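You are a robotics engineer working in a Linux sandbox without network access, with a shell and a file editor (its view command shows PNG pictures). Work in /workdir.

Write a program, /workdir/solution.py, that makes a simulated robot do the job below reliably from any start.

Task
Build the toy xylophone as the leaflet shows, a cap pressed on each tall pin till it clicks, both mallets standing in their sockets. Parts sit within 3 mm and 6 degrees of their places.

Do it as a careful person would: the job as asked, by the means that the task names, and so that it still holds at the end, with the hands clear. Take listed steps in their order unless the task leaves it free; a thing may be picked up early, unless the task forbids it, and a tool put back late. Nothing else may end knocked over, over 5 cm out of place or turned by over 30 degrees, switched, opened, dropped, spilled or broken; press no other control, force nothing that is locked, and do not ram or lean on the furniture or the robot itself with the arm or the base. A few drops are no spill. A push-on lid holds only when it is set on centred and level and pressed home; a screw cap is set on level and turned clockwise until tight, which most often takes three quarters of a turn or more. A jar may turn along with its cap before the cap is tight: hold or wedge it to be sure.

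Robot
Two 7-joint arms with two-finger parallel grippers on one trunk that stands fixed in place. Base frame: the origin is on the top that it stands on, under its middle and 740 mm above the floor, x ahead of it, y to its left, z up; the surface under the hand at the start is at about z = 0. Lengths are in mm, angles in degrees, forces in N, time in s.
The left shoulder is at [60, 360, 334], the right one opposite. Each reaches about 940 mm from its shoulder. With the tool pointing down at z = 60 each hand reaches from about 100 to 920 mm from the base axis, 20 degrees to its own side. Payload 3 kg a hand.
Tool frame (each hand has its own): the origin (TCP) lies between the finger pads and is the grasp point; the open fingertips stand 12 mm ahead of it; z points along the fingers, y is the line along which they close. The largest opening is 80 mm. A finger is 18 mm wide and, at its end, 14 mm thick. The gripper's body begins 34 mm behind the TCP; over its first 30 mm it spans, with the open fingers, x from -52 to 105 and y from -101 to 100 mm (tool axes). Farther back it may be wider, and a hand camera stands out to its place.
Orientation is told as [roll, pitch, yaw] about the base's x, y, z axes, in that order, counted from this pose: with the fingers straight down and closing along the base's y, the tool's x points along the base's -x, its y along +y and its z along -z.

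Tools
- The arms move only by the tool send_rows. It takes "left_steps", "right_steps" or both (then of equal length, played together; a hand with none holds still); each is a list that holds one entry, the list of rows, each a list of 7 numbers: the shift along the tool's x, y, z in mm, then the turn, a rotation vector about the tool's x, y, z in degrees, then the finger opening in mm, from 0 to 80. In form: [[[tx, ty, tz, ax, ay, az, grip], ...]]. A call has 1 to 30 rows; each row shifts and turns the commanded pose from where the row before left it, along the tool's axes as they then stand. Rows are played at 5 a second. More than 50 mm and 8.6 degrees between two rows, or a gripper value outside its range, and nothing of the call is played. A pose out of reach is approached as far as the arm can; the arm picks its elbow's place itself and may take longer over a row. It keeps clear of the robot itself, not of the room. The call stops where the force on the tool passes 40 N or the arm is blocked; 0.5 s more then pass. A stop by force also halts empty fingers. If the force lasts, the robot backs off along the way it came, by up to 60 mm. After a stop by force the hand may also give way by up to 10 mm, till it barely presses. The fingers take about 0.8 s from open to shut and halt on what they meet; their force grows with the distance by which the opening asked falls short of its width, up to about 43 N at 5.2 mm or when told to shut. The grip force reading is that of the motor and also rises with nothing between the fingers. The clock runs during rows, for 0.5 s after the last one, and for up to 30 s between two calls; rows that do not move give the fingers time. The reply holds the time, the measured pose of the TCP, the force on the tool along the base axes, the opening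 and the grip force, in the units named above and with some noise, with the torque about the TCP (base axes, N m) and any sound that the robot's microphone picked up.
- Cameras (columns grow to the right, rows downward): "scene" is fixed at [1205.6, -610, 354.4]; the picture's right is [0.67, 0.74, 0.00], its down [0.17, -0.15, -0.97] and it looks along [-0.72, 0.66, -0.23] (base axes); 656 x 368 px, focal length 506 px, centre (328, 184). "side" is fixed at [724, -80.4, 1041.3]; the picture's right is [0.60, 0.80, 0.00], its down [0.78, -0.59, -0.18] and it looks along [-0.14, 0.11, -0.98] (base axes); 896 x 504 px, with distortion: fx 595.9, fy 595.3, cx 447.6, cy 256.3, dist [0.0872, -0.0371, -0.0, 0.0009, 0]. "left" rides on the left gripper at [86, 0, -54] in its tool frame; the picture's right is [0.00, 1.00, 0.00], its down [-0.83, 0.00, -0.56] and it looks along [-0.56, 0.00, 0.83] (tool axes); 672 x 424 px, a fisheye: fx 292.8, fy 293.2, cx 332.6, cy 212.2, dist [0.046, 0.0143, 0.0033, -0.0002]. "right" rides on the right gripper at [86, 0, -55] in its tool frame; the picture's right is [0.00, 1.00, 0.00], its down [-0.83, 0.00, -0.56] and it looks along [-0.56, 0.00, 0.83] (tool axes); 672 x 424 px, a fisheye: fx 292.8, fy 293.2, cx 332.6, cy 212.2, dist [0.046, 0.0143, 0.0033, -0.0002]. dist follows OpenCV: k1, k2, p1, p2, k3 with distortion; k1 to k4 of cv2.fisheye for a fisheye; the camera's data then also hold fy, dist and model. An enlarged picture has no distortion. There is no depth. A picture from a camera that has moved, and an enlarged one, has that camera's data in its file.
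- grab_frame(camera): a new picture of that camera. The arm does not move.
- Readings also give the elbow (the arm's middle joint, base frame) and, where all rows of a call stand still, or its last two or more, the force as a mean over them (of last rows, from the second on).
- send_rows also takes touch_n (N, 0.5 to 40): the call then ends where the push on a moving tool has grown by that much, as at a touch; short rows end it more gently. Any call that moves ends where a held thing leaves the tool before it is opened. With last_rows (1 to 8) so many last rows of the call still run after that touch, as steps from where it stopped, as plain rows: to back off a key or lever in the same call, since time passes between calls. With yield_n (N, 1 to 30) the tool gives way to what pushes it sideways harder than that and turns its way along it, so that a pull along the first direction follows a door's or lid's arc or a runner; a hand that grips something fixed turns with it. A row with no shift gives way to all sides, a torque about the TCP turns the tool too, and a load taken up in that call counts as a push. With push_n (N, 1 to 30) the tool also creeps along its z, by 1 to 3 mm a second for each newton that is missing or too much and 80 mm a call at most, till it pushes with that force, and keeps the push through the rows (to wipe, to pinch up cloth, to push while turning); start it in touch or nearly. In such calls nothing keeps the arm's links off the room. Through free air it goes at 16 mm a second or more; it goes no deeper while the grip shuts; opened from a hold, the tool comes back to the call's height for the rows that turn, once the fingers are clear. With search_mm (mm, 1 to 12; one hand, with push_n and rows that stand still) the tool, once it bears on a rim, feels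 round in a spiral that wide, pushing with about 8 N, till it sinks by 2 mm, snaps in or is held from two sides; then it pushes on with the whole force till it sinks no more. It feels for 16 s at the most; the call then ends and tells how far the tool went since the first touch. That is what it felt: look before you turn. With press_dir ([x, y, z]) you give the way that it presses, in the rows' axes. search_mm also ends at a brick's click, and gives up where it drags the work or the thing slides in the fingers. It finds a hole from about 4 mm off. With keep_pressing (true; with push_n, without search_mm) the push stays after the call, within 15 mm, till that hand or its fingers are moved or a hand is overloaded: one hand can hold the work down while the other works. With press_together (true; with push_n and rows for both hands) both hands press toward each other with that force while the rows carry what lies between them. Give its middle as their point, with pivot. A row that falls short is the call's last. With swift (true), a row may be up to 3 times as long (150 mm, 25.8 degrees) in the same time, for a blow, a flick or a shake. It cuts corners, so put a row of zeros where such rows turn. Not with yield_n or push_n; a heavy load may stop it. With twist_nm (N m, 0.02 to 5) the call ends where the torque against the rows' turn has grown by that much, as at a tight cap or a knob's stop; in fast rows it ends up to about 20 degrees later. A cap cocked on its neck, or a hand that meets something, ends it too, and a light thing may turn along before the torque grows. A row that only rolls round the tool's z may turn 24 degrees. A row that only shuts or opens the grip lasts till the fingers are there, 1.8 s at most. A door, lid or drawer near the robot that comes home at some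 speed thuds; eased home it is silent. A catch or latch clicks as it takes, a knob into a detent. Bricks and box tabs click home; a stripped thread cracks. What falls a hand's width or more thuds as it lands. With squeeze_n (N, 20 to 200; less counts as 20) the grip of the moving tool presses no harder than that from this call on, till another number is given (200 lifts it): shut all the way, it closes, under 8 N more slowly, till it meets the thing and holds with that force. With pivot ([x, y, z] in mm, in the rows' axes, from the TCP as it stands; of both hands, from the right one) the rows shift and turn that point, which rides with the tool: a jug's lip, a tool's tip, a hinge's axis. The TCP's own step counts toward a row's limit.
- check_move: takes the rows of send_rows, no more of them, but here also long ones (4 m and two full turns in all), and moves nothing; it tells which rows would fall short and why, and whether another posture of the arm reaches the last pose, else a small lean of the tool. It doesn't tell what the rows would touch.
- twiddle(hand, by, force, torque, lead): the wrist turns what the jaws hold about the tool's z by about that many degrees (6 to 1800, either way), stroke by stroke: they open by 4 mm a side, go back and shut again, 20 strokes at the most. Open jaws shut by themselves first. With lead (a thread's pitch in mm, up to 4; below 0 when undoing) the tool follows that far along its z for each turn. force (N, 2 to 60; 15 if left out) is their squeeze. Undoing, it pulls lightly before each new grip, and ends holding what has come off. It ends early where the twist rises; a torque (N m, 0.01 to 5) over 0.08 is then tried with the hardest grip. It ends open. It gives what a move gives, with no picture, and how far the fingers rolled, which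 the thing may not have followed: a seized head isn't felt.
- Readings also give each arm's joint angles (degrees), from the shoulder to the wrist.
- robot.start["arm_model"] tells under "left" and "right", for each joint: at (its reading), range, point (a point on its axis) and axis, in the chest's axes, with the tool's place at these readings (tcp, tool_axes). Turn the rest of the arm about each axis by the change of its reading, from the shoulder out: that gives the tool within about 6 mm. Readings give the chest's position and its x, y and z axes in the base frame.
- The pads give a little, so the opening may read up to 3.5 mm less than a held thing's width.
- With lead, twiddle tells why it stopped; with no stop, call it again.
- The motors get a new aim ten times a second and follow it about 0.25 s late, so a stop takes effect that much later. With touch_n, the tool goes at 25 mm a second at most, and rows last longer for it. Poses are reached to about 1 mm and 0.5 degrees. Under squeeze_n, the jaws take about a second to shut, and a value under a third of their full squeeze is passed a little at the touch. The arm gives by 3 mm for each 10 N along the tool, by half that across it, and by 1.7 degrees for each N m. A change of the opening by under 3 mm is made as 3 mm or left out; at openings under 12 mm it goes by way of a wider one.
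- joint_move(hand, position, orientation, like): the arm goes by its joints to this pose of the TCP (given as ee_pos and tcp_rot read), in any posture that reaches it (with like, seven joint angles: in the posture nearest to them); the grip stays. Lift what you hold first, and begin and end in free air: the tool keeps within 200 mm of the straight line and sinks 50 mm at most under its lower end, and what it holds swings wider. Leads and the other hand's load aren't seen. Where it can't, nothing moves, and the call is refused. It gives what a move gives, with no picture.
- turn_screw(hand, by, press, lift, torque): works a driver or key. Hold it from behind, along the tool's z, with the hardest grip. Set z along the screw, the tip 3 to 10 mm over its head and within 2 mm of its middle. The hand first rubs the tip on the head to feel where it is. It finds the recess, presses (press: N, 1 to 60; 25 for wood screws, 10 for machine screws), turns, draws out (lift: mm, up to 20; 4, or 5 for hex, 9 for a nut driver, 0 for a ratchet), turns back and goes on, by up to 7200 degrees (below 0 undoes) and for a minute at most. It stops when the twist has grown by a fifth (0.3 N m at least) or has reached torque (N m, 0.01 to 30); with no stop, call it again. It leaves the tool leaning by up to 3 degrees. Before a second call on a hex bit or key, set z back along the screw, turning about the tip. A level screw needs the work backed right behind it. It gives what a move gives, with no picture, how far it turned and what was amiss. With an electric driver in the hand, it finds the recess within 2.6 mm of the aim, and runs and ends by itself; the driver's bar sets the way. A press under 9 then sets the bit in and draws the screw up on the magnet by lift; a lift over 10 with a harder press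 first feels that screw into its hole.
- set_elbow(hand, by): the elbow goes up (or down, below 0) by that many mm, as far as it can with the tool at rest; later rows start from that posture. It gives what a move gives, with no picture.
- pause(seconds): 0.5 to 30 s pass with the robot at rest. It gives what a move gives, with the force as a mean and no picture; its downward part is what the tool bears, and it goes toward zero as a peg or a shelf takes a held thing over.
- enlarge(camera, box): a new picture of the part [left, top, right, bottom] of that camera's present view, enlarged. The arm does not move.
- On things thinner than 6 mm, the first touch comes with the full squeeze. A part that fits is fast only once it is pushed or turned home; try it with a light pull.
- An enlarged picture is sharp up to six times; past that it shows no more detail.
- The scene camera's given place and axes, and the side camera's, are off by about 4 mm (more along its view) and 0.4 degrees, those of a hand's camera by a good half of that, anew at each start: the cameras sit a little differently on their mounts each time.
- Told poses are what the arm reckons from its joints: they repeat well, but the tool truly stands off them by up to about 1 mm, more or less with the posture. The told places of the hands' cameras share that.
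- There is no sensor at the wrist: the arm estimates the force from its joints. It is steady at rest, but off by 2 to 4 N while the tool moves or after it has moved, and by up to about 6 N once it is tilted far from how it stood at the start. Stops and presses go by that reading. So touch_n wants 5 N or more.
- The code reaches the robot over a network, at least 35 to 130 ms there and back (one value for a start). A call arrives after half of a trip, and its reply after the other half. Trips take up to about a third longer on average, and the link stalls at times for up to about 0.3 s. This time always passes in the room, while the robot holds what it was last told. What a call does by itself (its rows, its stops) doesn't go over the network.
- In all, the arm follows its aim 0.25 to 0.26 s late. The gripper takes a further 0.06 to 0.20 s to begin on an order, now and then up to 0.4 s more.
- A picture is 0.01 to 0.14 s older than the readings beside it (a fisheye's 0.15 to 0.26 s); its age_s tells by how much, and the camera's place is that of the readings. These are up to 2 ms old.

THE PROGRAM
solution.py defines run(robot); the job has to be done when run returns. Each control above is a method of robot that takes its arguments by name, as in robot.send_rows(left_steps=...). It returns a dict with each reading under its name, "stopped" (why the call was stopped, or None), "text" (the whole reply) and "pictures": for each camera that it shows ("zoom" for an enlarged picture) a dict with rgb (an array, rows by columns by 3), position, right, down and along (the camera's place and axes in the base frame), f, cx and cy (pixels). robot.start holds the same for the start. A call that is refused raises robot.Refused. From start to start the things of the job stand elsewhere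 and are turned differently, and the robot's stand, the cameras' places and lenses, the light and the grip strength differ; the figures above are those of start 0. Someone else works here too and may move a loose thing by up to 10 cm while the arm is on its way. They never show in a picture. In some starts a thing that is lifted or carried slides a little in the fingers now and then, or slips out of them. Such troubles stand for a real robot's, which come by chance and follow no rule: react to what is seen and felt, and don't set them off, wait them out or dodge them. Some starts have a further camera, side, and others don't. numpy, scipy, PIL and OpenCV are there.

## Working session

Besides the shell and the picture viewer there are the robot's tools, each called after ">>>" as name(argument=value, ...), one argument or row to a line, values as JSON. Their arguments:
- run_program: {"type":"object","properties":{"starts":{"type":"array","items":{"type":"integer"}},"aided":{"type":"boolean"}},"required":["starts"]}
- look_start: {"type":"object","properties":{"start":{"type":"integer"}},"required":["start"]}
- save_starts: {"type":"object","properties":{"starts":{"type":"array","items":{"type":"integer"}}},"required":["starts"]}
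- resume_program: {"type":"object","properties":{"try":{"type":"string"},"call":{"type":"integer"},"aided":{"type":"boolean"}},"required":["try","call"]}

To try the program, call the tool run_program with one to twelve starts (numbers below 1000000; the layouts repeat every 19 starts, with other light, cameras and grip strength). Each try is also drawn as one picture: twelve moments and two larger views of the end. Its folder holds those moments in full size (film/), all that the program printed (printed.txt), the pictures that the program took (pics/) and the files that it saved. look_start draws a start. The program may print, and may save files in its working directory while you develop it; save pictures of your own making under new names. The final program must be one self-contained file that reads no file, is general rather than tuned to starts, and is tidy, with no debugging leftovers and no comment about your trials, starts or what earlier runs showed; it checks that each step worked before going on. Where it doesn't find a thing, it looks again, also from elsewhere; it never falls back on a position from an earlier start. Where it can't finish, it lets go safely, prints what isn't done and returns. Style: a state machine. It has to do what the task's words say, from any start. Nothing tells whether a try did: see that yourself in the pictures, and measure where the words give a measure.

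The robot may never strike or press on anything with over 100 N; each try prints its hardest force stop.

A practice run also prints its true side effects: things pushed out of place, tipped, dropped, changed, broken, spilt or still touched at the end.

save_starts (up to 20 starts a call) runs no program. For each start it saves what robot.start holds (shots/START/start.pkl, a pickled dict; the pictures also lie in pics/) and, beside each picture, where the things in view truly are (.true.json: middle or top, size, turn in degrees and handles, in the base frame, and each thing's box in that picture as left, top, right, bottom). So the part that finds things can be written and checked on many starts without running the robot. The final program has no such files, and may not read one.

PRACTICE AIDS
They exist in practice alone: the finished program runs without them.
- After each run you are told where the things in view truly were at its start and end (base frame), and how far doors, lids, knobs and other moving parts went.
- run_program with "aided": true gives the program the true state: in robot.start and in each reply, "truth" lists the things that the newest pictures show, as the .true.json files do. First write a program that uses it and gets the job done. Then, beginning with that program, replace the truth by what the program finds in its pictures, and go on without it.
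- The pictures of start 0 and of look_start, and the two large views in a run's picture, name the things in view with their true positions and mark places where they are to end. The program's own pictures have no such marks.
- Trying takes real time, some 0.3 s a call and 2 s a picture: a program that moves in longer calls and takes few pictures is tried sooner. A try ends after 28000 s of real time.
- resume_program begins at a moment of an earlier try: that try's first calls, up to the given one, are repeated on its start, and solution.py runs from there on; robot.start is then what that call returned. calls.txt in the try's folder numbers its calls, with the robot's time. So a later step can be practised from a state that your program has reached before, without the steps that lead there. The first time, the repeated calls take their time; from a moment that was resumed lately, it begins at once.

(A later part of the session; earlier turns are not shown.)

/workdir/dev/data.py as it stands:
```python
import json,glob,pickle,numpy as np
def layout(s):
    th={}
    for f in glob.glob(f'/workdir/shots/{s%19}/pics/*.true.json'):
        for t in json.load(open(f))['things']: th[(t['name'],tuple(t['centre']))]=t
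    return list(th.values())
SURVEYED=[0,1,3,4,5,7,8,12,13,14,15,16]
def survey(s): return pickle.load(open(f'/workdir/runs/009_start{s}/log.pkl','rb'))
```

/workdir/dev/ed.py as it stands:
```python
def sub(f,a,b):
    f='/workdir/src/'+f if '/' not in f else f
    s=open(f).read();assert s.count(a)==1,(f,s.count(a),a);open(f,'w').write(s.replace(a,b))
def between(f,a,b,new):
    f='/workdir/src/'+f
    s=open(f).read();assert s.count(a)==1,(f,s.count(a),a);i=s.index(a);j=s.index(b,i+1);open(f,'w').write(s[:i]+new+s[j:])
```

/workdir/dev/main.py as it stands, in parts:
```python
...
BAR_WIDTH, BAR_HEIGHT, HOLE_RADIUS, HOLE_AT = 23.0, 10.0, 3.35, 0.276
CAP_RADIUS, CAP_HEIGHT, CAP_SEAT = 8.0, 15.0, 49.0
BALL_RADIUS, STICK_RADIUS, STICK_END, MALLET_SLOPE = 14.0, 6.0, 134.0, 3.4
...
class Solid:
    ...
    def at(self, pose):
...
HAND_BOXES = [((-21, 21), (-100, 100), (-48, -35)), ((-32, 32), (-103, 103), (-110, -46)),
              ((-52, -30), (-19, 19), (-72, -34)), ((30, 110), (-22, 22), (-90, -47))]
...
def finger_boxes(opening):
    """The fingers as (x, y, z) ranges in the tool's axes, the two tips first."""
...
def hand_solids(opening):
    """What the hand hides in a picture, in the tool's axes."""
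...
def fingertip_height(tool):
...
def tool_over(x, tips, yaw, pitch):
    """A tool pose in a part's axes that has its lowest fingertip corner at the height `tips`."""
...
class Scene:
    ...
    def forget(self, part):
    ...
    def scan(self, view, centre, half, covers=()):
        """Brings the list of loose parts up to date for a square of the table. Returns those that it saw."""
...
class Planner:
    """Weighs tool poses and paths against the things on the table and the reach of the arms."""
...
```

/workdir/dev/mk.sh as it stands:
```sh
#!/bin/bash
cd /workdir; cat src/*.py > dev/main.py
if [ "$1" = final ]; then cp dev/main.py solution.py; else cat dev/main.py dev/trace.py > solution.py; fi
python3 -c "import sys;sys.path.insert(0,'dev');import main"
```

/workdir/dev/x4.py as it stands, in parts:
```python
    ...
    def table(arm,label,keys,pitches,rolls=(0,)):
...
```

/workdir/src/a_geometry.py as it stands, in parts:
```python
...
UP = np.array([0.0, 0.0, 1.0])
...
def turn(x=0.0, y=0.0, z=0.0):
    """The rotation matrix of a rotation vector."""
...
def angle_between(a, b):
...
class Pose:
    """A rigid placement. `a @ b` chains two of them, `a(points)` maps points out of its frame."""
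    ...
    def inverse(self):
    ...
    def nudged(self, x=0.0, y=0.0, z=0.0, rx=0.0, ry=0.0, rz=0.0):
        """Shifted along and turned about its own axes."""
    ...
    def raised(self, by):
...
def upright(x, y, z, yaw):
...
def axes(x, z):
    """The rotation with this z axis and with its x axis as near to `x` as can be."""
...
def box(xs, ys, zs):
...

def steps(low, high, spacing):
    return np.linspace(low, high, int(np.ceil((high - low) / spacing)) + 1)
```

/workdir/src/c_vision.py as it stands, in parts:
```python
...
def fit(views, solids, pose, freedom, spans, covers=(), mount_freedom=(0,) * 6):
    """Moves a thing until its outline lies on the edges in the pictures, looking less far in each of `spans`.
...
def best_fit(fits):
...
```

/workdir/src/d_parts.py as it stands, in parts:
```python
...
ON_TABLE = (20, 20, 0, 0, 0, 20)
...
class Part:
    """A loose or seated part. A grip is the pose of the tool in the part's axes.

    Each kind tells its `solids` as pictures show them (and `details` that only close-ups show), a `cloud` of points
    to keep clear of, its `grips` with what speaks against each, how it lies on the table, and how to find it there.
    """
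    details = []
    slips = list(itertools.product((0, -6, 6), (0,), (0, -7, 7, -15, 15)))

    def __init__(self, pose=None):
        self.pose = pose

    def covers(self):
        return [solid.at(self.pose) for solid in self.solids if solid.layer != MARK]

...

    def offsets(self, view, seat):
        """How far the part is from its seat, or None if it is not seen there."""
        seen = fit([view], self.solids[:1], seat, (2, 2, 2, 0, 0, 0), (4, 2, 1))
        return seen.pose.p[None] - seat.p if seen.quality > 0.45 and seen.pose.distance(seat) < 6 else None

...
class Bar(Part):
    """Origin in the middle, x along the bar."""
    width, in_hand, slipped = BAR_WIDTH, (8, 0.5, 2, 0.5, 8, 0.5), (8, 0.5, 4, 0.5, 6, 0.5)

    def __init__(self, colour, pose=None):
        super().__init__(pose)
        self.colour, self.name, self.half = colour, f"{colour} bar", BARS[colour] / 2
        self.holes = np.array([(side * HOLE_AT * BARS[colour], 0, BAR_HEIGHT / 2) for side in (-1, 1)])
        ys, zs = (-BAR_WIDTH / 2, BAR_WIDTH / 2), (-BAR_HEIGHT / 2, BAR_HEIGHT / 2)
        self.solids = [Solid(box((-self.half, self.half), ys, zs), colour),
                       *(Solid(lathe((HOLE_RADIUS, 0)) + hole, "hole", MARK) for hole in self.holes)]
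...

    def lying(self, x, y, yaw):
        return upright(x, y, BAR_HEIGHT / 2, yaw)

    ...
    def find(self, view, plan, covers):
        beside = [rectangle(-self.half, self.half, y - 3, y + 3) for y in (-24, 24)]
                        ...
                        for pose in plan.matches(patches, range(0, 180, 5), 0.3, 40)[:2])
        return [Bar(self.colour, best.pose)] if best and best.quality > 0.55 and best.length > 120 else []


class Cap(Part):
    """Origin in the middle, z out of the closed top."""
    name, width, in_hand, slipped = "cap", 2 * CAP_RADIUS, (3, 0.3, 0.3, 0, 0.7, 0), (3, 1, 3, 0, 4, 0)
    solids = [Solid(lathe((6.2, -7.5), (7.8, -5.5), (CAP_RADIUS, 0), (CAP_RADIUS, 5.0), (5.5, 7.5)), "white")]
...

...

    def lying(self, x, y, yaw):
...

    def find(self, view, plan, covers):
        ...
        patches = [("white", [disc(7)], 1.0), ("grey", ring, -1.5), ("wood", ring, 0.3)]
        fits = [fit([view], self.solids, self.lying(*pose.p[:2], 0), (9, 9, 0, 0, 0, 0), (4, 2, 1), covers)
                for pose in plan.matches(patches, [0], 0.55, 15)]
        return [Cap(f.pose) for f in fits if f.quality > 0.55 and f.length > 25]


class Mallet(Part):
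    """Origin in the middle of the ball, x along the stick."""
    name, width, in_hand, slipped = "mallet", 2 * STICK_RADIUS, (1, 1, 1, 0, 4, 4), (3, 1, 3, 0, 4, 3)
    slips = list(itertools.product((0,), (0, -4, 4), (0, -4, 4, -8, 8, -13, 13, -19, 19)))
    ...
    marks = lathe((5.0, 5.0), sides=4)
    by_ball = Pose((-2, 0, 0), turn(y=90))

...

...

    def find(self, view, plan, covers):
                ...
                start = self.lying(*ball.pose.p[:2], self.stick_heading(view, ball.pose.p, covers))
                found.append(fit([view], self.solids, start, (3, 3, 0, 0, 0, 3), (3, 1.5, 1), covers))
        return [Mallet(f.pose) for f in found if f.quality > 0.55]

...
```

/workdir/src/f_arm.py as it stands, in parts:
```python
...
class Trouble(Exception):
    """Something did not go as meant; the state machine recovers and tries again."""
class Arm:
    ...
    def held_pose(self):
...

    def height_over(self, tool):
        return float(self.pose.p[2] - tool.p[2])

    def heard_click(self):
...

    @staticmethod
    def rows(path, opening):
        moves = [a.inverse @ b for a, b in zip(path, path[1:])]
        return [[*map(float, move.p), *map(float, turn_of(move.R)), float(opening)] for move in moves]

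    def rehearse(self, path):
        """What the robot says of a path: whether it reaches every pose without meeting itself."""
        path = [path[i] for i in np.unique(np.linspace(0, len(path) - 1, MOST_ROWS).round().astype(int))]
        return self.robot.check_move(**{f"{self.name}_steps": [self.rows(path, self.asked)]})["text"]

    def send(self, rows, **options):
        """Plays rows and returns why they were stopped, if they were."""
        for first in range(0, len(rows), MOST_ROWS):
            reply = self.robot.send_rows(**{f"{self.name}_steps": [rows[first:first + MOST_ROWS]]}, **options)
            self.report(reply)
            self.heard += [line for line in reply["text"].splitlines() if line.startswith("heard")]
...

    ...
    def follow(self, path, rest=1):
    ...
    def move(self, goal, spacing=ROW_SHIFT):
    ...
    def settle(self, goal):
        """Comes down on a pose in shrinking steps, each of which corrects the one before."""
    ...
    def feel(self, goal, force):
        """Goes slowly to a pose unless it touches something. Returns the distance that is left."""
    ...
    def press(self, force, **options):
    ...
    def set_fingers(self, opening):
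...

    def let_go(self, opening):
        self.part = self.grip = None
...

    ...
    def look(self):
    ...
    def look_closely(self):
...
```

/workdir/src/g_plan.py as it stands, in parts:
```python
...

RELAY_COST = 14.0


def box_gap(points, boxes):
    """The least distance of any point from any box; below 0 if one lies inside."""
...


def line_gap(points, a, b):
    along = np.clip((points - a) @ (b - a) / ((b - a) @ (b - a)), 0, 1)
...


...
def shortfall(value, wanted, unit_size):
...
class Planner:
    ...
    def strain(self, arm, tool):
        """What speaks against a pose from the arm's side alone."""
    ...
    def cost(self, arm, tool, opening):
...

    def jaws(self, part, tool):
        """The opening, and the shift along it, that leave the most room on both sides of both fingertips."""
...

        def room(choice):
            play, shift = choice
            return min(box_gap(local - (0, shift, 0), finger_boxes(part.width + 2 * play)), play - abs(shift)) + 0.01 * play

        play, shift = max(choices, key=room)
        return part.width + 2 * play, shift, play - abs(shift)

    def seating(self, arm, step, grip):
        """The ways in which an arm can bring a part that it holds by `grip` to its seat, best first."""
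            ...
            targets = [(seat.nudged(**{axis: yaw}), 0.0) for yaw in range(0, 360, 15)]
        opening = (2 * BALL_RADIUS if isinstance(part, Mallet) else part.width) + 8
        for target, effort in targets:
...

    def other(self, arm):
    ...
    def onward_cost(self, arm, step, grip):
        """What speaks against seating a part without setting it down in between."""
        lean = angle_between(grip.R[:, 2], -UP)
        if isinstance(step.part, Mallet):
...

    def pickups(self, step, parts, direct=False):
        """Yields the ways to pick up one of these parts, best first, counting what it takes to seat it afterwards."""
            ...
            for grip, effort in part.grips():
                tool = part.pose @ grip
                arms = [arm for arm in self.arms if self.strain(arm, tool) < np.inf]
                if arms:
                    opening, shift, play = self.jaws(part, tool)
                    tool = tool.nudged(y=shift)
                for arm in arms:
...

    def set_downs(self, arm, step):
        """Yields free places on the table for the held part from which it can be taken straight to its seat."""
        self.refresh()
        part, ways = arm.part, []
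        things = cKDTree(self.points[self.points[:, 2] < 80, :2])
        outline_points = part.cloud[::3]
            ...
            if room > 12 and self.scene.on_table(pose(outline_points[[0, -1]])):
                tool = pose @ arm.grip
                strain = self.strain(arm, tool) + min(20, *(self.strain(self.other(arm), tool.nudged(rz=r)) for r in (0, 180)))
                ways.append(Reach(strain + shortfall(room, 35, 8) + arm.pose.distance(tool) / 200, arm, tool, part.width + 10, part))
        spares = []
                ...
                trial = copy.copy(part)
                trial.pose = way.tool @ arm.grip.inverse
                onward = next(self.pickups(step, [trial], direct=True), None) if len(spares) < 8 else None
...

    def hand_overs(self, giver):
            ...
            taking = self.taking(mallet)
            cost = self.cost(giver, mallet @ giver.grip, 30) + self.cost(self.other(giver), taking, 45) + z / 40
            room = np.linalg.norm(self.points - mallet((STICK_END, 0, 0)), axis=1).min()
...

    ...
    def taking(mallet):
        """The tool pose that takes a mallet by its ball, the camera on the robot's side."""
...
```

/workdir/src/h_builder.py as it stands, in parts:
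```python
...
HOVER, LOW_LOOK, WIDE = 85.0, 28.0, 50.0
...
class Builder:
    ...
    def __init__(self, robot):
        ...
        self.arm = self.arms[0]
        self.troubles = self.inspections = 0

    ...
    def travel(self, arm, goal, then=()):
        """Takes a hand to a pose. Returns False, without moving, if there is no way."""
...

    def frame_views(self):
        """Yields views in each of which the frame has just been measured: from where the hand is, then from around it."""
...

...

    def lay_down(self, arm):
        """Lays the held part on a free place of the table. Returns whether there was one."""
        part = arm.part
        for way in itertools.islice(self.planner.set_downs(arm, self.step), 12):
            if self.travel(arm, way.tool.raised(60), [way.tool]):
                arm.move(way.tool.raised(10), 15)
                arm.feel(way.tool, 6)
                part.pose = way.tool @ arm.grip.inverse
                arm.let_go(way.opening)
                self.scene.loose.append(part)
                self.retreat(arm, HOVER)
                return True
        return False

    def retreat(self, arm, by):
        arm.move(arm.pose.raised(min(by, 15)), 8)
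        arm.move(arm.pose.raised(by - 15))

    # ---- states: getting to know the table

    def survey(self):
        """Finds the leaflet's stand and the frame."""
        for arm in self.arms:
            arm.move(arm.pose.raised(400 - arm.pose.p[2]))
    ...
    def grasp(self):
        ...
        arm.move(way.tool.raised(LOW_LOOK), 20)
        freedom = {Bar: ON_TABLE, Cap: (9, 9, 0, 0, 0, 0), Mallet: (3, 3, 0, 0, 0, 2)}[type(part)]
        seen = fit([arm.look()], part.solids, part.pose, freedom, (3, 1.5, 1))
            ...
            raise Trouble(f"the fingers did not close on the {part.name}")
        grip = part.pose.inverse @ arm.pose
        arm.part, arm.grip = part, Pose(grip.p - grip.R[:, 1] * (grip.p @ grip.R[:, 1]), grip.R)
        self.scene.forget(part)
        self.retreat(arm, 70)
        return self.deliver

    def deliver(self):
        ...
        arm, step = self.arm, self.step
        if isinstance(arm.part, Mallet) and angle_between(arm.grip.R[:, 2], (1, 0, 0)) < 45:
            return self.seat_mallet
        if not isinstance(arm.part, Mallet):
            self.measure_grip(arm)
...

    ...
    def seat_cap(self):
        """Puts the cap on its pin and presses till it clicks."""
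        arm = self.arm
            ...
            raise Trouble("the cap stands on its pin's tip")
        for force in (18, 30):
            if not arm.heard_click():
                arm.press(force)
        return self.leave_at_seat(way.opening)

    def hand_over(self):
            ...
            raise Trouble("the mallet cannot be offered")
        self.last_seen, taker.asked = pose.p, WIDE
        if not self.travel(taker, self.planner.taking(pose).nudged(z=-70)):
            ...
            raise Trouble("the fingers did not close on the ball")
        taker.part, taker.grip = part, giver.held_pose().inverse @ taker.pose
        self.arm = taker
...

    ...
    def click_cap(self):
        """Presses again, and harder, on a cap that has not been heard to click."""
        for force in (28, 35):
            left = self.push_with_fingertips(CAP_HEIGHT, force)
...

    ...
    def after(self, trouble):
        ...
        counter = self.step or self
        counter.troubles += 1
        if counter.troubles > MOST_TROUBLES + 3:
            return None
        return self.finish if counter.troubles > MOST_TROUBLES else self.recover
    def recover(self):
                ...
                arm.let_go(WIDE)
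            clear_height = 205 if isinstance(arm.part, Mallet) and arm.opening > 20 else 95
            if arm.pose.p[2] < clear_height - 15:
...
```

```bash
cd /workdir/dev && cat > /tmp/e1.py <<'EOF'
from ed import *
# box_gap moves to geometry
between('g_plan.py','def box_gap(points, boxes):','def line_gap','')
sub('a_geometry.py','''def steps(low, high, spacing):
    return np.linspace(low, high, int(np.ceil((high - low) / spacing)) + 1)
''','''def steps(low, high, spacing):
    return np.linspace(low, high, int(np.ceil((high - low) / spacing)) + 1)


def box_gap(points, boxes):
    """The least distance of any point from any box; below 0 if one lies inside."""
    low, high = np.array(boxes, float).transpose(2, 0, 1)
    near = points[((points > low.min(0) - 30) & (points < high.max(0) + 30)).all(1)]
    outside = np.maximum(low - near[:, None], near[:, None] - high)
    gaps = np.linalg.norm(np.maximum(outside, 0), axis=-1) + np.minimum(outside.max(-1), 0)
    return float(gaps.min(initial=30))
''')
sub('d_parts.py','''        return [Bar(self.colour, best.pose)] if best and best.quality > 0.55 and best.length > 120 else []''',
'''        sure = best and best.quality > 0.5 and best.merit > 0.6 and best.length > 100
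        return [Bar(self.colour, best.pose)] if sure else []''')
sub('d_parts.py','''        return [Cap(f.pose) for f in fits if f.quality > 0.55 and f.length > 25]''',
'''        return [Cap(f.pose) for f in fits if f.support > 0.35 and f.fill > 0.25 and f.length > 25]''')
sub('d_parts.py','''    def offsets(self, view, seat):
        """How far the part is from its seat''','''    def width_at(self, grip):
        return self.width

    def offsets(self, view, seat):
        """How far the part is from its seat''')
between('d_parts.py','''    by_ball = Pose((-2, 0, 0), turn(y=90))''','''    def lying(self, x, y, yaw):
        return upright(x, y, BALL_RADIUS''','''    by_ball, tipped = Pose((-2, 0, 0), turn(y=90)), tool_over(0, -11, 180, 30)

    def grips(self):
        """By the stick, or by the ball where no hand gets at the stick."""
        by_stick = [(tool_over(along, -7.5, yaw, pitch), ((along - 82) / 15) ** 2 + (pitch / 7) ** 2)
                    for along in (82, 72, 92, 102, 55, 40, 120) for pitch in (0, -10, 10, -20, 20) for yaw in (180, 0)]
        return by_stick + [(tool_over(0, -11, flip + yaw, pitch), 15 + (yaw / 15) ** 2 + (pitch / 10) ** 2)
                           for flip in (0, 180) for yaw in (0, -15, 15, -30, 30) for pitch in (0, -15, 15, -22, -30, 30)]

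    def width_at(self, grip):
        return 2 * BALL_RADIUS if grip.p[0] < BALL_RADIUS else self.width

''')
# planner
sub('g_plan.py','RELAY_COST = 14.0\n','''RELAY_COST, TAKER_OPENING = 14.0, 44.0
TAKER_CLOUD = np.vstack([box(*(steps(*span, 9) for span in spans)) for spans in finger_boxes(TAKER_OPENING) + HAND_BOXES[:2]])
''')
sub('g_plan.py','def jaws(self, part, tool):','def jaws(self, width, tool):')
sub('g_plan.py','finger_boxes(part.width + 2 * play))','finger_boxes(width + 2 * play))')
sub('g_plan.py','return part.width + 2 * play, shift','return width + 2 * play, shift')
sub('g_plan.py','opening = (2 * BALL_RADIUS if isinstance(part, Mallet) else part.width) + 8','opening = part.width_at(grip) + 8')
between('g_plan.py','''        lean = angle_between(grip.R[:, 2], -UP)''','''    def pickups(''','''        lean, effort = angle_between(grip.R[:, 2], -UP), 0.0
        if isinstance(step.part, Mallet):
            room = self.passing_room(grip)
            ways = self.seating(self.other(arm), step, Mallet.by_ball) if room > 6 and 60 < grip.p[0] < 112 else []
            effort = shortfall(room, 14, 4)
        elif isinstance(step.part, Cap):
            ways = self.seating(arm, step, grip) if lean < 7 and grip.p[2] < 15 else []
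        else:
            ways = self.seating(arm, step, grip) if lean < 16 and abs(grip.p[0]) < 32 and fingertip_height(grip) > -4.5 else []
        return effort + ways[0].cost if ways else np.inf

    @staticmethod
    def passing_room(grip):
        """The gap between a hand that holds a mallet by `grip` and one that takes it by the ball."""
        return box_gap((grip.inverse @ Mallet.by_ball.nudged(rz=90))(TAKER_CLOUD), HAND_BOXES)

''')
sub('g_plan.py','''                tool = part.pose @ grip
                arms = [arm for arm in self.arms if self.strain(arm, tool) < np.inf]
                if arms:
                    opening, shift, play = self.jaws(part, tool)
''','''                tool, fits_in_hand = part.pose @ grip, box_gap(grip.inverse(part.cloud), HAND_BOXES) > 5
                arms = [arm for arm in self.arms if fits_in_hand and self.strain(arm, tool) < np.inf]
                if arms:
                    opening, shift, play = self.jaws(part.width_at(grip), tool)
''')
sub('g_plan.py','def set_downs(self, arm, step):','def set_downs(self, arm, step, grip):')
sub('g_plan.py','''        part, ways = arm.part, []
        things''','''        part, opening, ways = arm.part, arm.part.width_at(grip) + 10, []
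        things''')
sub('g_plan.py','''                tool = pose @ arm.grip
                strain''','''                tool = pose @ grip
                strain''')
sub('g_plan.py','arm, tool, part.width + 10, part))','arm, tool, opening))')
sub('g_plan.py','trial.pose = way.tool @ arm.grip.inverse','trial.pose = way.tool @ grip.inverse')
sub('g_plan.py','self.cost(self.other(giver), taking, 45)','self.cost(self.other(giver), taking, TAKER_OPENING)')
# arm
sub('f_arm.py','''    def height_over(self, tool):''','''    def holds_by_end(self):
        """Whether a mallet hangs from the hand, along the fingers."""
        return isinstance(self.part, Mallet) and angle_between(self.grip.R[:, 2], (1, 0, 0)) < 45

    def height_over(self, tool):''')
sub('f_arm.py','''    def let_go(self, opening):''','''    def close_on(self, width):
        """Shuts the fingers. Returns whether something of this width is between them; if not, they open again."""
        before = self.asked
        self.set_fingers(0)
        held = width - 4.5 < self.opening < width + 1
        if not held:
            self.set_fingers(before)
        return held

    def let_go(self, opening):''')
# builder
between('h_builder.py','''    def lay_down(self, arm):''','''    def retreat(''','''    def lay_down(self, arm):
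        """Lays the held part on a free place of the table. Returns whether there was one.

        A mallet that hangs by its ball is stood on its end and tipped over, turning between the fingers.
        """
        part, tipping = arm.part, arm.holds_by_end()
        grip = Mallet.tipped if tipping else arm.grip
        for way in itertools.islice(self.planner.set_downs(arm, self.step, grip), 12):
            pose, descent = way.tool @ grip.inverse, [way.tool.raised(by) for by in steps(10, 60, 15)[::-1]]
            if tipping:
                arc = [(1 - np.cos(t)) * pose.R[:, 0] + np.sin(t) * UP for t in np.radians(steps(4, 60, 5)[::-1])]
                descent = [Pose(way.tool.p + STICK_END * shift, way.tool.R) for shift in [arc[0] + 0.15 * UP, *arc]]
            if self.travel(arm, descent[0], [way.tool]):
                arm.follow([arm.pose, *descent[1:]])
                arm.feel(way.tool, 6)
                arm.let_go(way.opening)
                part.pose = pose
                self.scene.loose.append(part)
                self.retreat(arm, HOVER)
                return True
        return False

''')
between('h_builder.py','''        freedom = {Bar: ON_TABLE''','''        grip = part.pose.inverse @ arm.pose''','''        seen = part.find_at_fingers(arm)
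        if seen.quality < 0.4:
            self.retreat(arm, HOVER - LOW_LOOK)
            self.scene.scan(arm.look(), self.last_seen, 160)
            raise Trouble(f"the {part.name} is not between the fingers")
        tool, part.pose = seen.pose @ part.pose.inverse @ way.tool, seen.pose
        arm.settle(tool.raised(14))
        if arm.feel(tool, 7) > 2.5:
            raise Trouble(f"a finger touched something beside the {part.name}")
        if not arm.close_on(part.width_at(way.grip)):
            raise Trouble(f"the fingers did not close on the {part.name}")
''')
sub('h_builder.py','''        seen = part.find_at_fingers(arm)
''','''        view = arm.look_closely() if isinstance(part, Cap) else arm.look()
        seen = fit([view], part.solids + part.details, part.pose, part.on_table, (5, 3, 1.5, 1))
''')
sub('d_parts.py','''    width, in_hand, slipped = BAR_WIDTH, (8, 0.5, 2, 0.5, 8, 0.5), (8, 0.5, 4, 0.5, 6, 0.5)''',
'''    width = BAR_WIDTH
    on_table, in_hand, slipped = ON_TABLE, (8, 0.5, 2, 0.5, 8, 0.5), (8, 0.5, 4, 0.5, 6, 0.5)''')
sub('d_parts.py','''    name, width, in_hand, slipped = "cap", 2 * CAP_RADIUS, (3, 0.3, 0.3, 0, 0.7, 0), (3, 1, 3, 0, 4, 0)''',
'''    name, width = "cap", 2 * CAP_RADIUS
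    on_table, in_hand, slipped = (9, 9, 0, 0, 0, 0), (3, 0.3, 0.3, 0, 0.7, 0), (3, 1, 3, 0, 4, 0)''')
sub('d_parts.py','''    name, width, in_hand, slipped = "mallet", 2 * STICK_RADIUS, (1, 1, 1, 0, 4, 4), (3, 1, 3, 0, 4, 3)''',
'''    name, width = "mallet", 2 * STICK_RADIUS
    on_table, in_hand, slipped = (3, 3, 0, 0, 0, 2.5), (1, 1, 1, 0, 4, 4), (3, 1, 3, 0, 4, 3)''')
sub('d_parts.py','self.lying(*pose.p[:2], 0), (9, 9, 0, 0, 0, 0), (4, 2, 1)','self.lying(*pose.p[:2], 0), self.on_table, (4, 2, 1)')
sub('d_parts.py','start, (3, 3, 0, 0, 0, 3), (3, 1.5, 1), covers','start, self.on_table, (3, 1.5, 1), covers')
sub('d_parts.py','''    to keep clear of, its `grips` with what speaks against each, how it lies on the table, and how to find it there.
''','''    to keep clear of, its `grips` with what speaks against each, how it lies on the table, and how to find it there.
    `on_table`, `in_hand` and `slipped` are its freedoms in a fit.
''')
sub('h_builder.py','''        self.scene.forget(part)
        self.retreat(arm, 70)''','''        self.scene.forget(part)
        self.troubles_in_hold = 0
        self.retreat(arm, 70)''')
sub('h_builder.py','self.troubles = self.inspections = 0','self.troubles = self.troubles_in_hold = self.inspections = 0')
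sub('h_builder.py','''        counter.troubles += 1
''','''        counter.troubles += 1
        self.troubles_in_hold += 1
''')
sub('h_builder.py','''        if isinstance(arm.part, Mallet) and angle_between(arm.grip.R[:, 2], (1, 0, 0)) < 45:
            return self.seat_mallet
''','''        if self.troubles_in_hold >= 4:
            return self.set_down
        if arm.holds_by_end():
            return self.seat_mallet
''')
sub('h_builder.py','''        for force in (18, 30):
            if not arm.heard_click():
                arm.press(force)
''','''        if not arm.heard_click():
            arm.press(18)
''')
sub('h_builder.py','''"""Puts the cap on its pin and presses till it clicks."""''','''"""Puts the cap on its pin and presses as hard as it can without sliding through the fingers."""''')
sub('h_builder.py','for force in (28, 35):','for force in (27, 33):')
sub('h_builder.py','''"""Presses again, and harder, on a cap that has not been heard to click."""''','''"""Presses with the shut fingers on a cap that has not yet clicked."""''')
between('h_builder.py','''        self.last_seen, taker.asked = pose.p, WIDE''','''        taker.part, taker.grip = part''','''        self.last_seen, taker.asked = pose.p, TAKER_OPENING
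        away = self.planner.taking(pose).nudged(z=-70)
        if not self.travel(taker, away):
            raise Trouble("the other hand does not get to the mallet")
        for back in (25, 0):
            if not self.measure_offer(giver, taker) or self.planner.passing_room(giver.grip) < 3:
                taker.move(away)
                raise Trouble("the mallet's ball is not free to be taken")
            taker.move(self.planner.taking(giver.held_pose()).nudged(z=-back), 12)
        taker.move(self.planner.taking(giver.held_pose()), 12)
        if not taker.close_on(2 * BALL_RADIUS):
            taker.move(taker.pose.nudged(z=-70))
            raise Trouble("the fingers did not close on the ball")
''')
sub('h_builder.py','''    def frame_views(self):''','''    @staticmethod
    def measure_offer(giver, taker):
        """Sees, with the taker's camera, how the offered mallet sits in the giver's hand. Returns whether it was seen."""
        view, covers = taker.look_closely(), [solid.at(giver.pose) for solid in hand_solids(giver.opening)]
        pose, pinch = giver.held_pose(), giver.pose.nudged(z=4.5)
        starts = [pinch.nudged(x=shift, ry=swing) @ pinch.inverse @ pose
                  for shift, swing in [(0, 0), (-14, 0), (14, 0), *((0, side * by) for by in (10, 20, 32, 45) for side in (-1, 1))]]
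        ball = best_fit(fit([view], [Mallet.ball], start, (9, 1, 9, 0, 0, 0), (8, 4, 2, 1)) for start in starts)
        if ball.quality < 0.5:
            return False
        start = Pose(ball.pose.p, axes(pose.R[:, 1], pinch.p - ball.pose.p) @ axes((0, 1, 0), (1, 0, 0)).T)
        giver.grip = fit([view], Mallet.solids, start, (3, 1, 3, 0, 3, 0.5), (3, 1.5, 1), covers).pose.inverse @ giver.pose
        return True

    def frame_views(self):''')
sub('h_builder.py','''            clear_height = 205 if isinstance(arm.part, Mallet) and arm.opening > 20 else 95''','''            clear_height = 205 if arm.holds_by_end() else 95''')
EOF
python3 /tmp/e1.py 2>&1 | tail -5 || true; cp /tmp/e1.py e1_tmp.py; grep -c "passing_room" ../src/*.py
```

```text
Traceback (most recent call last):
  File "/tmp/e1.py", line 1, in <module>
    from ed import *
ModuleNotFoundError: No module named 'ed'
../src/a_geometry.py:0
../src/b_kit.py:0
../src/c_vision.py:0
../src/d_parts.py:0
../src/e_scene.py:0
../src/f_arm.py:0
../src/g_plan.py:0
../src/h_builder.py:0
```

```bash
cd /workdir && rm dev/e1_tmp.py && cp -r src /tmp/src_bak1 && PYTHONPATH=dev python3 /tmp/e1.py && dev/mk.sh && cd dev && cat > /tmp/t.py <<'EOF'
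from main import *
for along in (55,65,72,82,92,102):
    print(along,[round(Planner.passing_room(tool_over(along,-7.5,180,p)),1) for p in (-20,-10,0,10,20,30)], round(Planner.passing_room(tool_over(along,-7.5,0,0)),1))
for P in (Bar('red'),Bar('pink'),Cap(),Mallet()):
    g=P.grips(); print(P.name,len(g),sum(box_gap(x.inverse(P.cloud),HAND_BOXES)>5 for x,_ in g))
EOF
PYTHONPATH=. python3 /tmp/t.py; cat t13.py
```

```text
from dbg import *
from data import *
import types
def world(s):
    sc=Scene()
    for t in layout(s):
        x,y,z=t['centre'];yaw=t.get('turn',t.get('yaw'))
        if 'frame' in t['name']: sc.frame=upright(x,y,0,yaw)
        elif 'bar' in t['name']: sc.loose.append(Bar(t['name'].split()[0],upright(x,y,5,yaw+90)))
        elif 'cap' in t['name']: sc.loose.append(Cap(upright(x,y,7.5,0)))
    start=pickle.load(open(f'/workdir/shots/{s}/start.pkl','rb'))
    rob=types.SimpleNamespace(start=start);arms=[Arm(rob,n,None) for n in('left','right')]
    for a in arms:a.pose=a.park
    return sc,arms,Planner(sc,arms)
if __name__=='__main__':
  for s in(3,7,16,18):
    sc,arms,pl=world(s)
    for st in sc.steps[:4]: st.done=True;sc.loose=[p for p in sc.loose if not p.like(st.part)]
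    st=sc.steps[4];t=time.time();ways=list(pl.pickups(st,[p for p in sc.loose if p.like(st.part)]))
    print(s,len(ways),'%.1fs'%(time.time()-t),[(i,round(w.cost),round(w.grip.p[0]),round(angle_between(w.grip.R[:,2],-UP)),round(w.arm.stretch(w.tool)),round(w.arm.stretch(w.tool.raised(85))),round(w.arm.posture(w.tool)[2])) for i,w in enumerate(ways) if w.arm.name=='left'],round(ways[0].cost),round(ways[-1].cost))Traceback (most recent call last):
  File "/tmp/t.py", line 1, in <module>
    from main import *
  File "/workdir/dev/main.py", line 10, in <module>
    import cv2
ModuleNotFoundError: No module named 'cv2'
```

```bash
cd /workdir/dev && echo "PP=$PYTHONPATH"; cp /tmp/t.py t19.py && python3 t19.py
```

```text
55 [21.8, 12.0, 2.3, -4.7, -9.4, -10.5] -17.8
65 [27.0, 15.6, 3.8, -3.1, -10.4, -10.0] -8.0
72 [30.0, 20.7, 10.3, 3.8, -3.8, -9.3] -1.0
82 [30.0, 29.3, 20.1, 13.6, 5.6, -4.1] 2.5
92 [30.0, 30.0, 30.0, 23.5, 15.0, 4.6] 2.5
102 [30.0, 30.0, 30.0, 30.0, 24.4, 13.3] 3.2
red bar 148 148
pink bar 148 148
cap 144 144
mallet 130 121
```

```bash
cd /workdir/dev && cat > e.py <<'EOF'
from ed import *
sub('d_parts.py','''        by_stick = [(tool_over(along, -7.5, yaw, pitch), ((along - 82) / 15) ** 2 + (pitch / 7) ** 2)
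''','''        fall = np.sin(np.radians(MALLET_SLOPE))
        by_stick = [(tool_over(along, max(along * fall - 12, -7.5), yaw, pitch), ((along - 82) / 15) ** 2 + (pitch / 7) ** 2)
''')
EOF
python3 e.py && ./mk.sh
```

```text
(no output)
```

>>> run_program(
  starts=[8,18,16,11,2,3],
)

```text
start 8: the program ran to its end; ended at 943 s after 902 calls; force stops 1, the hardest at 51 N; side effects: none; picture: runs/020_start8/film.png
truly, at the start (base frame, mm): xylophone frame middle [499.0, -52.0, 26.0], turned 138.0 degrees; red xylophone bar middle [149.0, 134.0, 5.0], turned -45.0 degrees; orange xylophone bar middle [177.0, 106.0, 5.0], turned -45.0 degrees; yellow xylophone bar middle [214.0, 88.0, 5.0], turned -46.0 degrees; green xylophone bar middle [233.0, 37.0, 5.0], turned -41.0 degrees; teal xylophone bar middle [313.0, 313.0, 5.0], turned 48.0 degrees; blue xylophone bar middle [230.0, 272.0, 5.0], turned -45.0 degrees; purple xylophone bar middle [258.0, 244.0, 5.0], turned -45.0 degrees; pink xylophone bar middle [292.0, 208.0, 5.0], turned -46.0 degrees; xylophone mallet middle [121.0, 163.0, 10.0], turned -45.0 degrees; xylophone mallet middle [69.0, 189.0, 10.0], turned -44.0 degrees; pin cap middle [409.0, 126.0, 8.0], turned 29.0 degrees; pin cap middle [410.0, 188.0, 8.0], turned 137.0 degrees; pin cap middle [339.0, 110.0, 8.0], turned 84.0 degrees; pin cap middle [444.0, 160.0, 8.0], turned -159.0 degrees; pin cap middle [378.0, 210.0, 8.0], turned 145.0 degrees
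truly, at the end (base frame, mm): xylophone frame middle [499.0, -52.0, 26.0], turned 138.0 degrees; red xylophone bar middle [594.0, -140.0, 35.0], turned -43.0 degrees; orange xylophone bar middle [568.0, -115.0, 35.0], turned -42.0 degrees; yellow xylophone bar middle [540.0, -90.0, 35.0], turned -43.0 degrees; green xylophone bar middle [513.0, -65.0, 35.0], turned -42.0 degrees; teal xylophone bar middle [485.0, -40.0, 35.0], turned -42.0 degrees; blue xylophone bar middle [458.0, -14.0, 35.0], turned -42.0 degrees; purple xylophone bar middle [431.0, 10.0, 35.0], turned -42.0 degrees; pink xylophone bar middle [403.0, 35.0, 35.0], turned -42.0 degrees; xylophone mallet middle [388.0, -48.0, 86.0], turned 138.0 degrees; xylophone mallet middle [354.0, -18.0, 86.0], turned 3.0 degrees; pin cap middle [567.0, -170.0, 49.0], turned 4.0 degrees; pin cap middle [515.0, -117.0, 49.0], turned 113.0 degrees; pin cap middle [436.0, -39.0, 49.0], turned 71.0 degrees; pin cap middle [541.0, -143.0, 49.0], turned 145.0 degrees; pin cap middle [410.0, -12.0, 49.0], turned 131.0 degrees
Trouble: stopped in row 2 (left hand): the force on the tool passed its limit at 51 N (the readings are from after the stop); the commanded pose is now the measured one

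start 18: the program ran to its end; ended at 850 s after 791 calls; force stops 0; side effects: none; picture: runs/020_start18/film.png
truly, at the start (base frame, mm): xylophone frame middle [512.0, -41.0, 26.0], turned -174.0 degrees; red xylophone bar middle [149.0, 134.0, 5.0], turned -45.0 degrees; orange xylophone bar middle [177.0, 106.0, 5.0], turned -45.0 degrees; yellow xylophone bar middle [212.0, 85.0, 5.0], turned -45.0 degrees; green xylophone bar middle [240.0, 57.0, 5.0], turned -45.0 degrees; teal xylophone bar middle [224.0, 348.0, 5.0], turned -44.0 degrees; blue xylophone bar middle [234.0, 287.0, 5.0], turned -47.0 degrees; purple xylophone bar middle [258.0, 244.0, 5.0], turned -45.0 degrees; pink xylophone bar middle [272.0, 201.0, 5.0], turned -45.0 degrees; xylophone mallet middle [121.0, 163.0, 10.0], turned -45.0 degrees; xylophone mallet middle [106.0, 238.0, 10.0], turned -38.0 degrees; pin cap middle [352.0, 147.0, 8.0], turned 105.0 degrees; pin cap middle [417.0, 186.0, 8.0], turned -114.0 degrees; pin cap middle [386.0, 106.0, 8.0], turned 150.0 degrees; pin cap middle [330.0, 252.0, 8.0], turned -57.0 degrees; pin cap middle [301.0, 153.0, 8.0], turned -178.0 degrees
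truly, at the end (base frame, mm): xylophone frame middle [513.0, -41.0, 26.0], turned -174.0 degrees; red xylophone bar middle [641.0, -26.0, 35.0], turned 6.0 degrees; orange xylophone bar middle [605.0, -31.0, 35.0], turned -174.0 degrees; yellow xylophone bar middle [568.0, -34.0, 35.0], turned -173.0 degrees; green xylophone bar middle [531.0, -39.0, 35.0], turned 7.0 degrees; teal xylophone bar middle [494.0, -43.0, 35.0], turned -174.0 degrees; blue xylophone bar middle [458.0, -47.0, 35.0], turned -174.0 degrees; purple xylophone bar middle [421.0, -51.0, 35.0], turned 6.0 degrees; pink xylophone bar middle [384.0, -55.0, 35.0], turned 7.0 degrees; xylophone mallet middle [437.0, -122.0, 86.0], turned 126.0 degrees; xylophone mallet middle [392.0, -127.0, 86.0], turned 141.0 degrees; pin cap middle [498.0, -76.0, 49.0], turned 75.0 degrees; pin cap middle [535.0, -74.0, 49.0], turned -139.0 degrees; pin cap middle [609.0, -69.0, 49.0], turned 98.0 degrees; pin cap middle [387.0, -84.0, 49.0], turned -92.0 degrees; pin cap middle [461.0, -79.0, 49.0], turned 159.0 degrees
Trouble: the mallet is not where it was

start 16: the program ran to its end; ended at 864 s after 755 calls; force stops 0; side effects: none; picture: runs/020_start16/film.png
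truly, at the start (base frame, mm): xylophone frame middle [476.0, -55.0, 26.0], turned 133.0 degrees; red xylophone bar middle [148.0, 134.0, 5.0], turned -45.0 degrees; orange xylophone bar middle [177.0, 106.0, 5.0], turned -45.0 degrees; yellow xylophone bar middle [212.0, 85.0, 5.0], turned -45.0 degrees; green xylophone bar middle [249.0, 53.0, 5.0], turned -44.0 degrees; teal xylophone bar middle [216.0, 326.0, 5.0], turned -41.0 degrees; blue xylophone bar middle [230.0, 272.0, 5.0], turned -45.0 degrees; purple xylophone bar middle [258.0, 244.0, 5.0], turned -45.0 degrees; pink xylophone bar middle [272.0, 202.0, 5.0], turned -45.0 degrees; xylophone mallet middle [121.0, 163.0, 10.0], turned -45.0 degrees; xylophone mallet middle [52.0, 157.0, 10.0], turned -48.0 degrees; pin cap middle [325.0, 166.0, 8.0], turned 131.0 degrees; pin cap middle [354.0, 127.0, 8.0], turned -67.0 degrees; pin cap middle [341.0, 261.0, 8.0], turned 116.0 degrees; pin cap middle [369.0, 178.0, 8.0], turned -9.0 degrees; pin cap middle [411.0, 195.0, 8.0], turned 87.0 degrees
truly, at the end (base frame, mm): xylophone frame middle [476.0, -55.0, 26.0], turned 133.0 degrees; red xylophone bar middle [564.0, -150.0, 35.0], turned -47.0 degrees; orange xylophone bar middle [539.0, -123.0, 35.0], turned -47.0 degrees; yellow xylophone bar middle [514.0, -96.0, 35.0], turned -47.0 degrees; green xylophone bar middle [489.0, -69.0, 35.0], turned -47.0 degrees; teal xylophone bar middle [464.0, -42.0, 35.0], turned -48.0 degrees; blue xylophone bar middle [438.0, -15.0, 35.0], turned -47.0 degrees; purple xylophone bar middle [413.0, 13.0, 35.0], turned -48.0 degrees; pink xylophone bar middle [389.0, 40.0, 35.0], turned -47.0 degrees; xylophone mallet middle [336.0, -7.0, 86.0], turned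 133.0 degrees; xylophone mallet middle [365.0, -42.0, 86.0], turned 133.0 degrees; pin cap middle [415.0, -36.0, 49.0], turned 111.0 degrees; pin cap middle [533.0, -179.0, 49.0], turned -98.0 degrees; pin cap middle [367.0, 20.0, 49.0], turned 102.0 degrees; pin cap middle [462.0, -93.0, 49.0], turned -40.0 degrees; pin cap middle [487.0, -121.0, 49.0], turned 51.0 degrees
Trouble: the green bar is not between the fingers

start 11: the program ran to its end; ended at 733 s after 681 calls; force stops 0; side effects: none; picture: runs/020_start11/film.png
truly, at the start (base frame, mm): xylophone frame middle [531.0, -202.0, 26.0], turned 10.0 degrees; red xylophone bar middle [450.0, 140.0, 5.0], turned -90.0 degrees; orange xylophone bar middle [450.0, 100.0, 5.0], turned -90.0 degrees; yellow xylophone bar middle [460.0, 60.0, 5.0], turned -90.0 degrees; green xylophone bar middle [454.0, 15.0, 5.0], turned -90.0 degrees; teal xylophone bar middle [657.0, 220.0, 5.0], turned -90.0 degrees; blue xylophone bar middle [605.0, 180.0, 5.0], turned -90.0 degrees; purple xylophone bar middle [605.0, 140.0, 5.0], turned -90.0 degrees; pink xylophone bar middle [585.0, 100.0, 5.0], turned -90.0 degrees; xylophone mallet middle [451.0, 180.0, 10.0], turned -90.0 degrees; xylophone mallet middle [487.0, 240.0, 10.0], turned -94.0 degrees; pin cap middle [654.0, -13.0, 8.0], turned -87.0 degrees; pin cap middle [645.0, 34.0, 8.0], turned -153.0 degrees; pin cap middle [559.0, 38.0, 8.0], turned -68.0 degrees; pin cap middle [603.0, 60.0, 8.0], turned -96.0 degrees; pin cap middle [677.0, 92.0, 8.0], turned -58.0 degrees
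truly, at the end (base frame, mm): xylophone frame middle [532.0, -201.0, 26.0], turned 10.0 degrees; red xylophone bar middle [405.0, -224.0, 35.0], turned -170.0 degrees; orange xylophone bar middle [440.0, -217.0, 35.0], turned -170.0 degrees; yellow xylophone bar middle [477.0, -211.0, 35.0], turned -170.0 degrees; green xylophone bar middle [513.0, -204.0, 35.0], turned -171.0 degrees; teal xylophone bar middle [550.0, -198.0, 35.0], turned 10.0 degrees; blue xylophone bar middle [586.0, -191.0, 35.0], turned 10.0 degrees; purple xylophone bar middle [623.0, -185.0, 35.0], turned 9.0 degrees; pink xylophone bar middle [659.0, -179.0, 35.0], turned 11.0 degrees; xylophone mallet middle [602.0, -116.0, 86.0], turned 130.0 degrees; xylophone mallet middle [647.0, -108.0, 86.0], turned 25.0 degrees; pin cap middle [544.0, -165.0, 49.0], turned -93.0 degrees; pin cap middle [581.0, -160.0, 49.0], turned -172.0 degrees; pin cap middle [470.0, -175.0, 49.0], turned -121.0 degrees; pin cap middle [617.0, -155.0, 49.0], turned -117.0 degrees; pin cap middle [654.0, -150.0, 49.0], turned -72.0 degrees

start 2: the program ran to its end; ended at 819 s after 692 calls; force stops 0; side effects: none; picture: runs/020_start2/film.png
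truly, at the start (base frame, mm): xylophone frame middle [533.0, -206.0, 26.0], turned 87.0 degrees; red xylophone bar middle [450.0, 140.0, 5.0], turned -90.0 degrees; orange xylophone bar middle [450.0, 100.0, 5.0], turned -90.0 degrees; yellow xylophone bar middle [460.0, 60.0, 5.0], turned -90.0 degrees; green xylophone bar middle [466.0, 17.0, 5.0], turned -85.0 degrees; teal xylophone bar middle [655.0, 237.0, 5.0], turned -90.0 degrees; blue xylophone bar middle [598.0, 194.0, 5.0], turned -87.0 degrees; purple xylophone bar middle [597.0, 145.0, 5.0], turned -88.0 degrees; pink xylophone bar middle [585.0, 100.0, 5.0], turned -90.0 degrees; xylophone mallet middle [451.0, 180.0, 10.0], turned -90.0 degrees; xylophone mallet middle [444.0, 242.0, 10.0], turned -94.0 degrees; pin cap middle [677.0, 11.0, 8.0], turned 15.0 degrees; pin cap middle [677.0, -49.0, 8.0], turned 105.0 degrees; pin cap middle [589.0, -13.0, 8.0], turned -25.0 degrees; pin cap middle [604.0, 33.0, 8.0], turned 2.0 degrees; pin cap middle [672.0, 61.0, 8.0], turned -100.0 degrees
truly, at the end (base frame, mm): xylophone frame middle [532.0, -206.0, 26.0], turned 87.0 degrees; red xylophone bar middle [525.0, -335.0, 35.0], turned -93.0 degrees; orange xylophone bar middle [526.0, -298.0, 35.0], turned -93.0 degrees; yellow xylophone bar middle [529.0, -261.0, 35.0], turned -94.0 degrees; green xylophone bar middle [531.0, -224.0, 35.0], turned -93.0 degrees; teal xylophone bar middle [533.0, -187.0, 35.0], turned -94.0 degrees; blue xylophone bar middle [536.0, -150.0, 35.0], turned -93.0 degrees; purple xylophone bar middle [538.0, -113.0, 35.0], turned -93.0 degrees; pink xylophone bar middle [539.0, -76.0, 35.0], turned -93.0 degrees; xylophone mallet middle [465.0, -116.0, 86.0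], turned 26.0 degrees; xylophone mallet middle [468.0, -71.0, 86.0], turned 132.0 degrees; pin cap middle [499.0, -185.0, 49.0], turned 13.0 degrees; pin cap middle [488.0, -296.0, 49.0], turned 97.0 degrees; pin cap middle [483.0, -332.0, 49.0], turned -57.0 degrees; pin cap middle [495.0, -222.0, 49.0], turned -16.0 degrees; pin cap middle [511.0, -75.0, 49.0], turned -116.0 degrees

start 3: the program ran to its end; ended at 936 s after 957 calls; force stops 0; side effects: none; picture: runs/020_start3/film.png
truly, at the start (base frame, mm): xylophone frame middle [466.0, -35.0, 26.0], turned -4.0 degrees; red xylophone bar middle [149.0, 134.0, 5.0], turned -45.0 degrees; orange xylophone bar middle [177.0, 106.0, 5.0], turned -45.0 degrees; yellow xylophone bar middle [212.0, 85.0, 5.0], turned -45.0 degrees; green xylophone bar middle [240.0, 57.0, 5.0], turned -45.0 degrees; teal xylophone bar middle [185.0, 318.0, 5.0], turned -53.0 degrees; blue xylophone bar middle [238.0, 295.0, 5.0], turned -44.0 degrees; purple xylophone bar middle [258.0, 244.0, 5.0], turned -45.0 degrees; pink xylophone bar middle [272.0, 201.0, 5.0], turned -45.0 degrees; xylophone mallet middle [121.0, 163.0, 10.0], turned -45.0 degrees; xylophone mallet middle [56.0, 180.0, 10.0], turned -57.0 degrees; pin cap middle [352.0, 242.0, 8.0], turned -49.0 degrees; pin cap middle [329.0, 120.0, 8.0], turned 141.0 degrees; pin cap middle [384.0, 214.0, 8.0], turned -38.0 degrees; pin cap middle [288.0, 145.0, 8.0], turned 125.0 degrees; pin cap middle [355.0, 169.0, 8.0], turned -61.0 degrees
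truly, at the end (base frame, mm): xylophone frame middle [466.0, -35.0, 26.0], turned -4.0 degrees; red xylophone bar middle [336.0, -26.0, 35.0], turned -4.0 degrees; orange xylophone bar middle [373.0, -28.0, 35.0], turned -4.0 degrees; yellow xylophone bar middle [411.0, -31.0, 35.0], turned -4.0 degrees; green xylophone bar middle [447.0, -33.0, 35.0], turned -4.0 degrees; teal xylophone bar middle [484.0, -37.0, 35.0], turned 175.0 degrees; blue xylophone bar middle [521.0, -39.0, 35.0], turned -4.0 degrees; purple xylophone bar middle [557.0, -42.0, 35.0], turned -4.0 degrees; pink xylophone bar middle [595.0, -44.0, 35.0], turned -4.0 degrees; xylophone mallet middle [555.0, 31.0, 86.0], turned 146.0 degrees; xylophone mallet middle [600.0, 28.0, 86.0], turned 146.0 degrees; pin cap middle [560.0, -11.0, 49.0], turned -85.0 degrees; pin cap middle [339.0, 16.0, 49.0], turned 138.0 degrees; pin cap middle [450.0, 2.0, 49.0], turned -56.0 degrees; pin cap middle [376.0, 11.0, 49.0], turned 105.0 degrees; pin cap middle [413.0, 6.0, 49.0], turned -65.0 degrees
Trouble: the purple bar is no longer in the right hand
```

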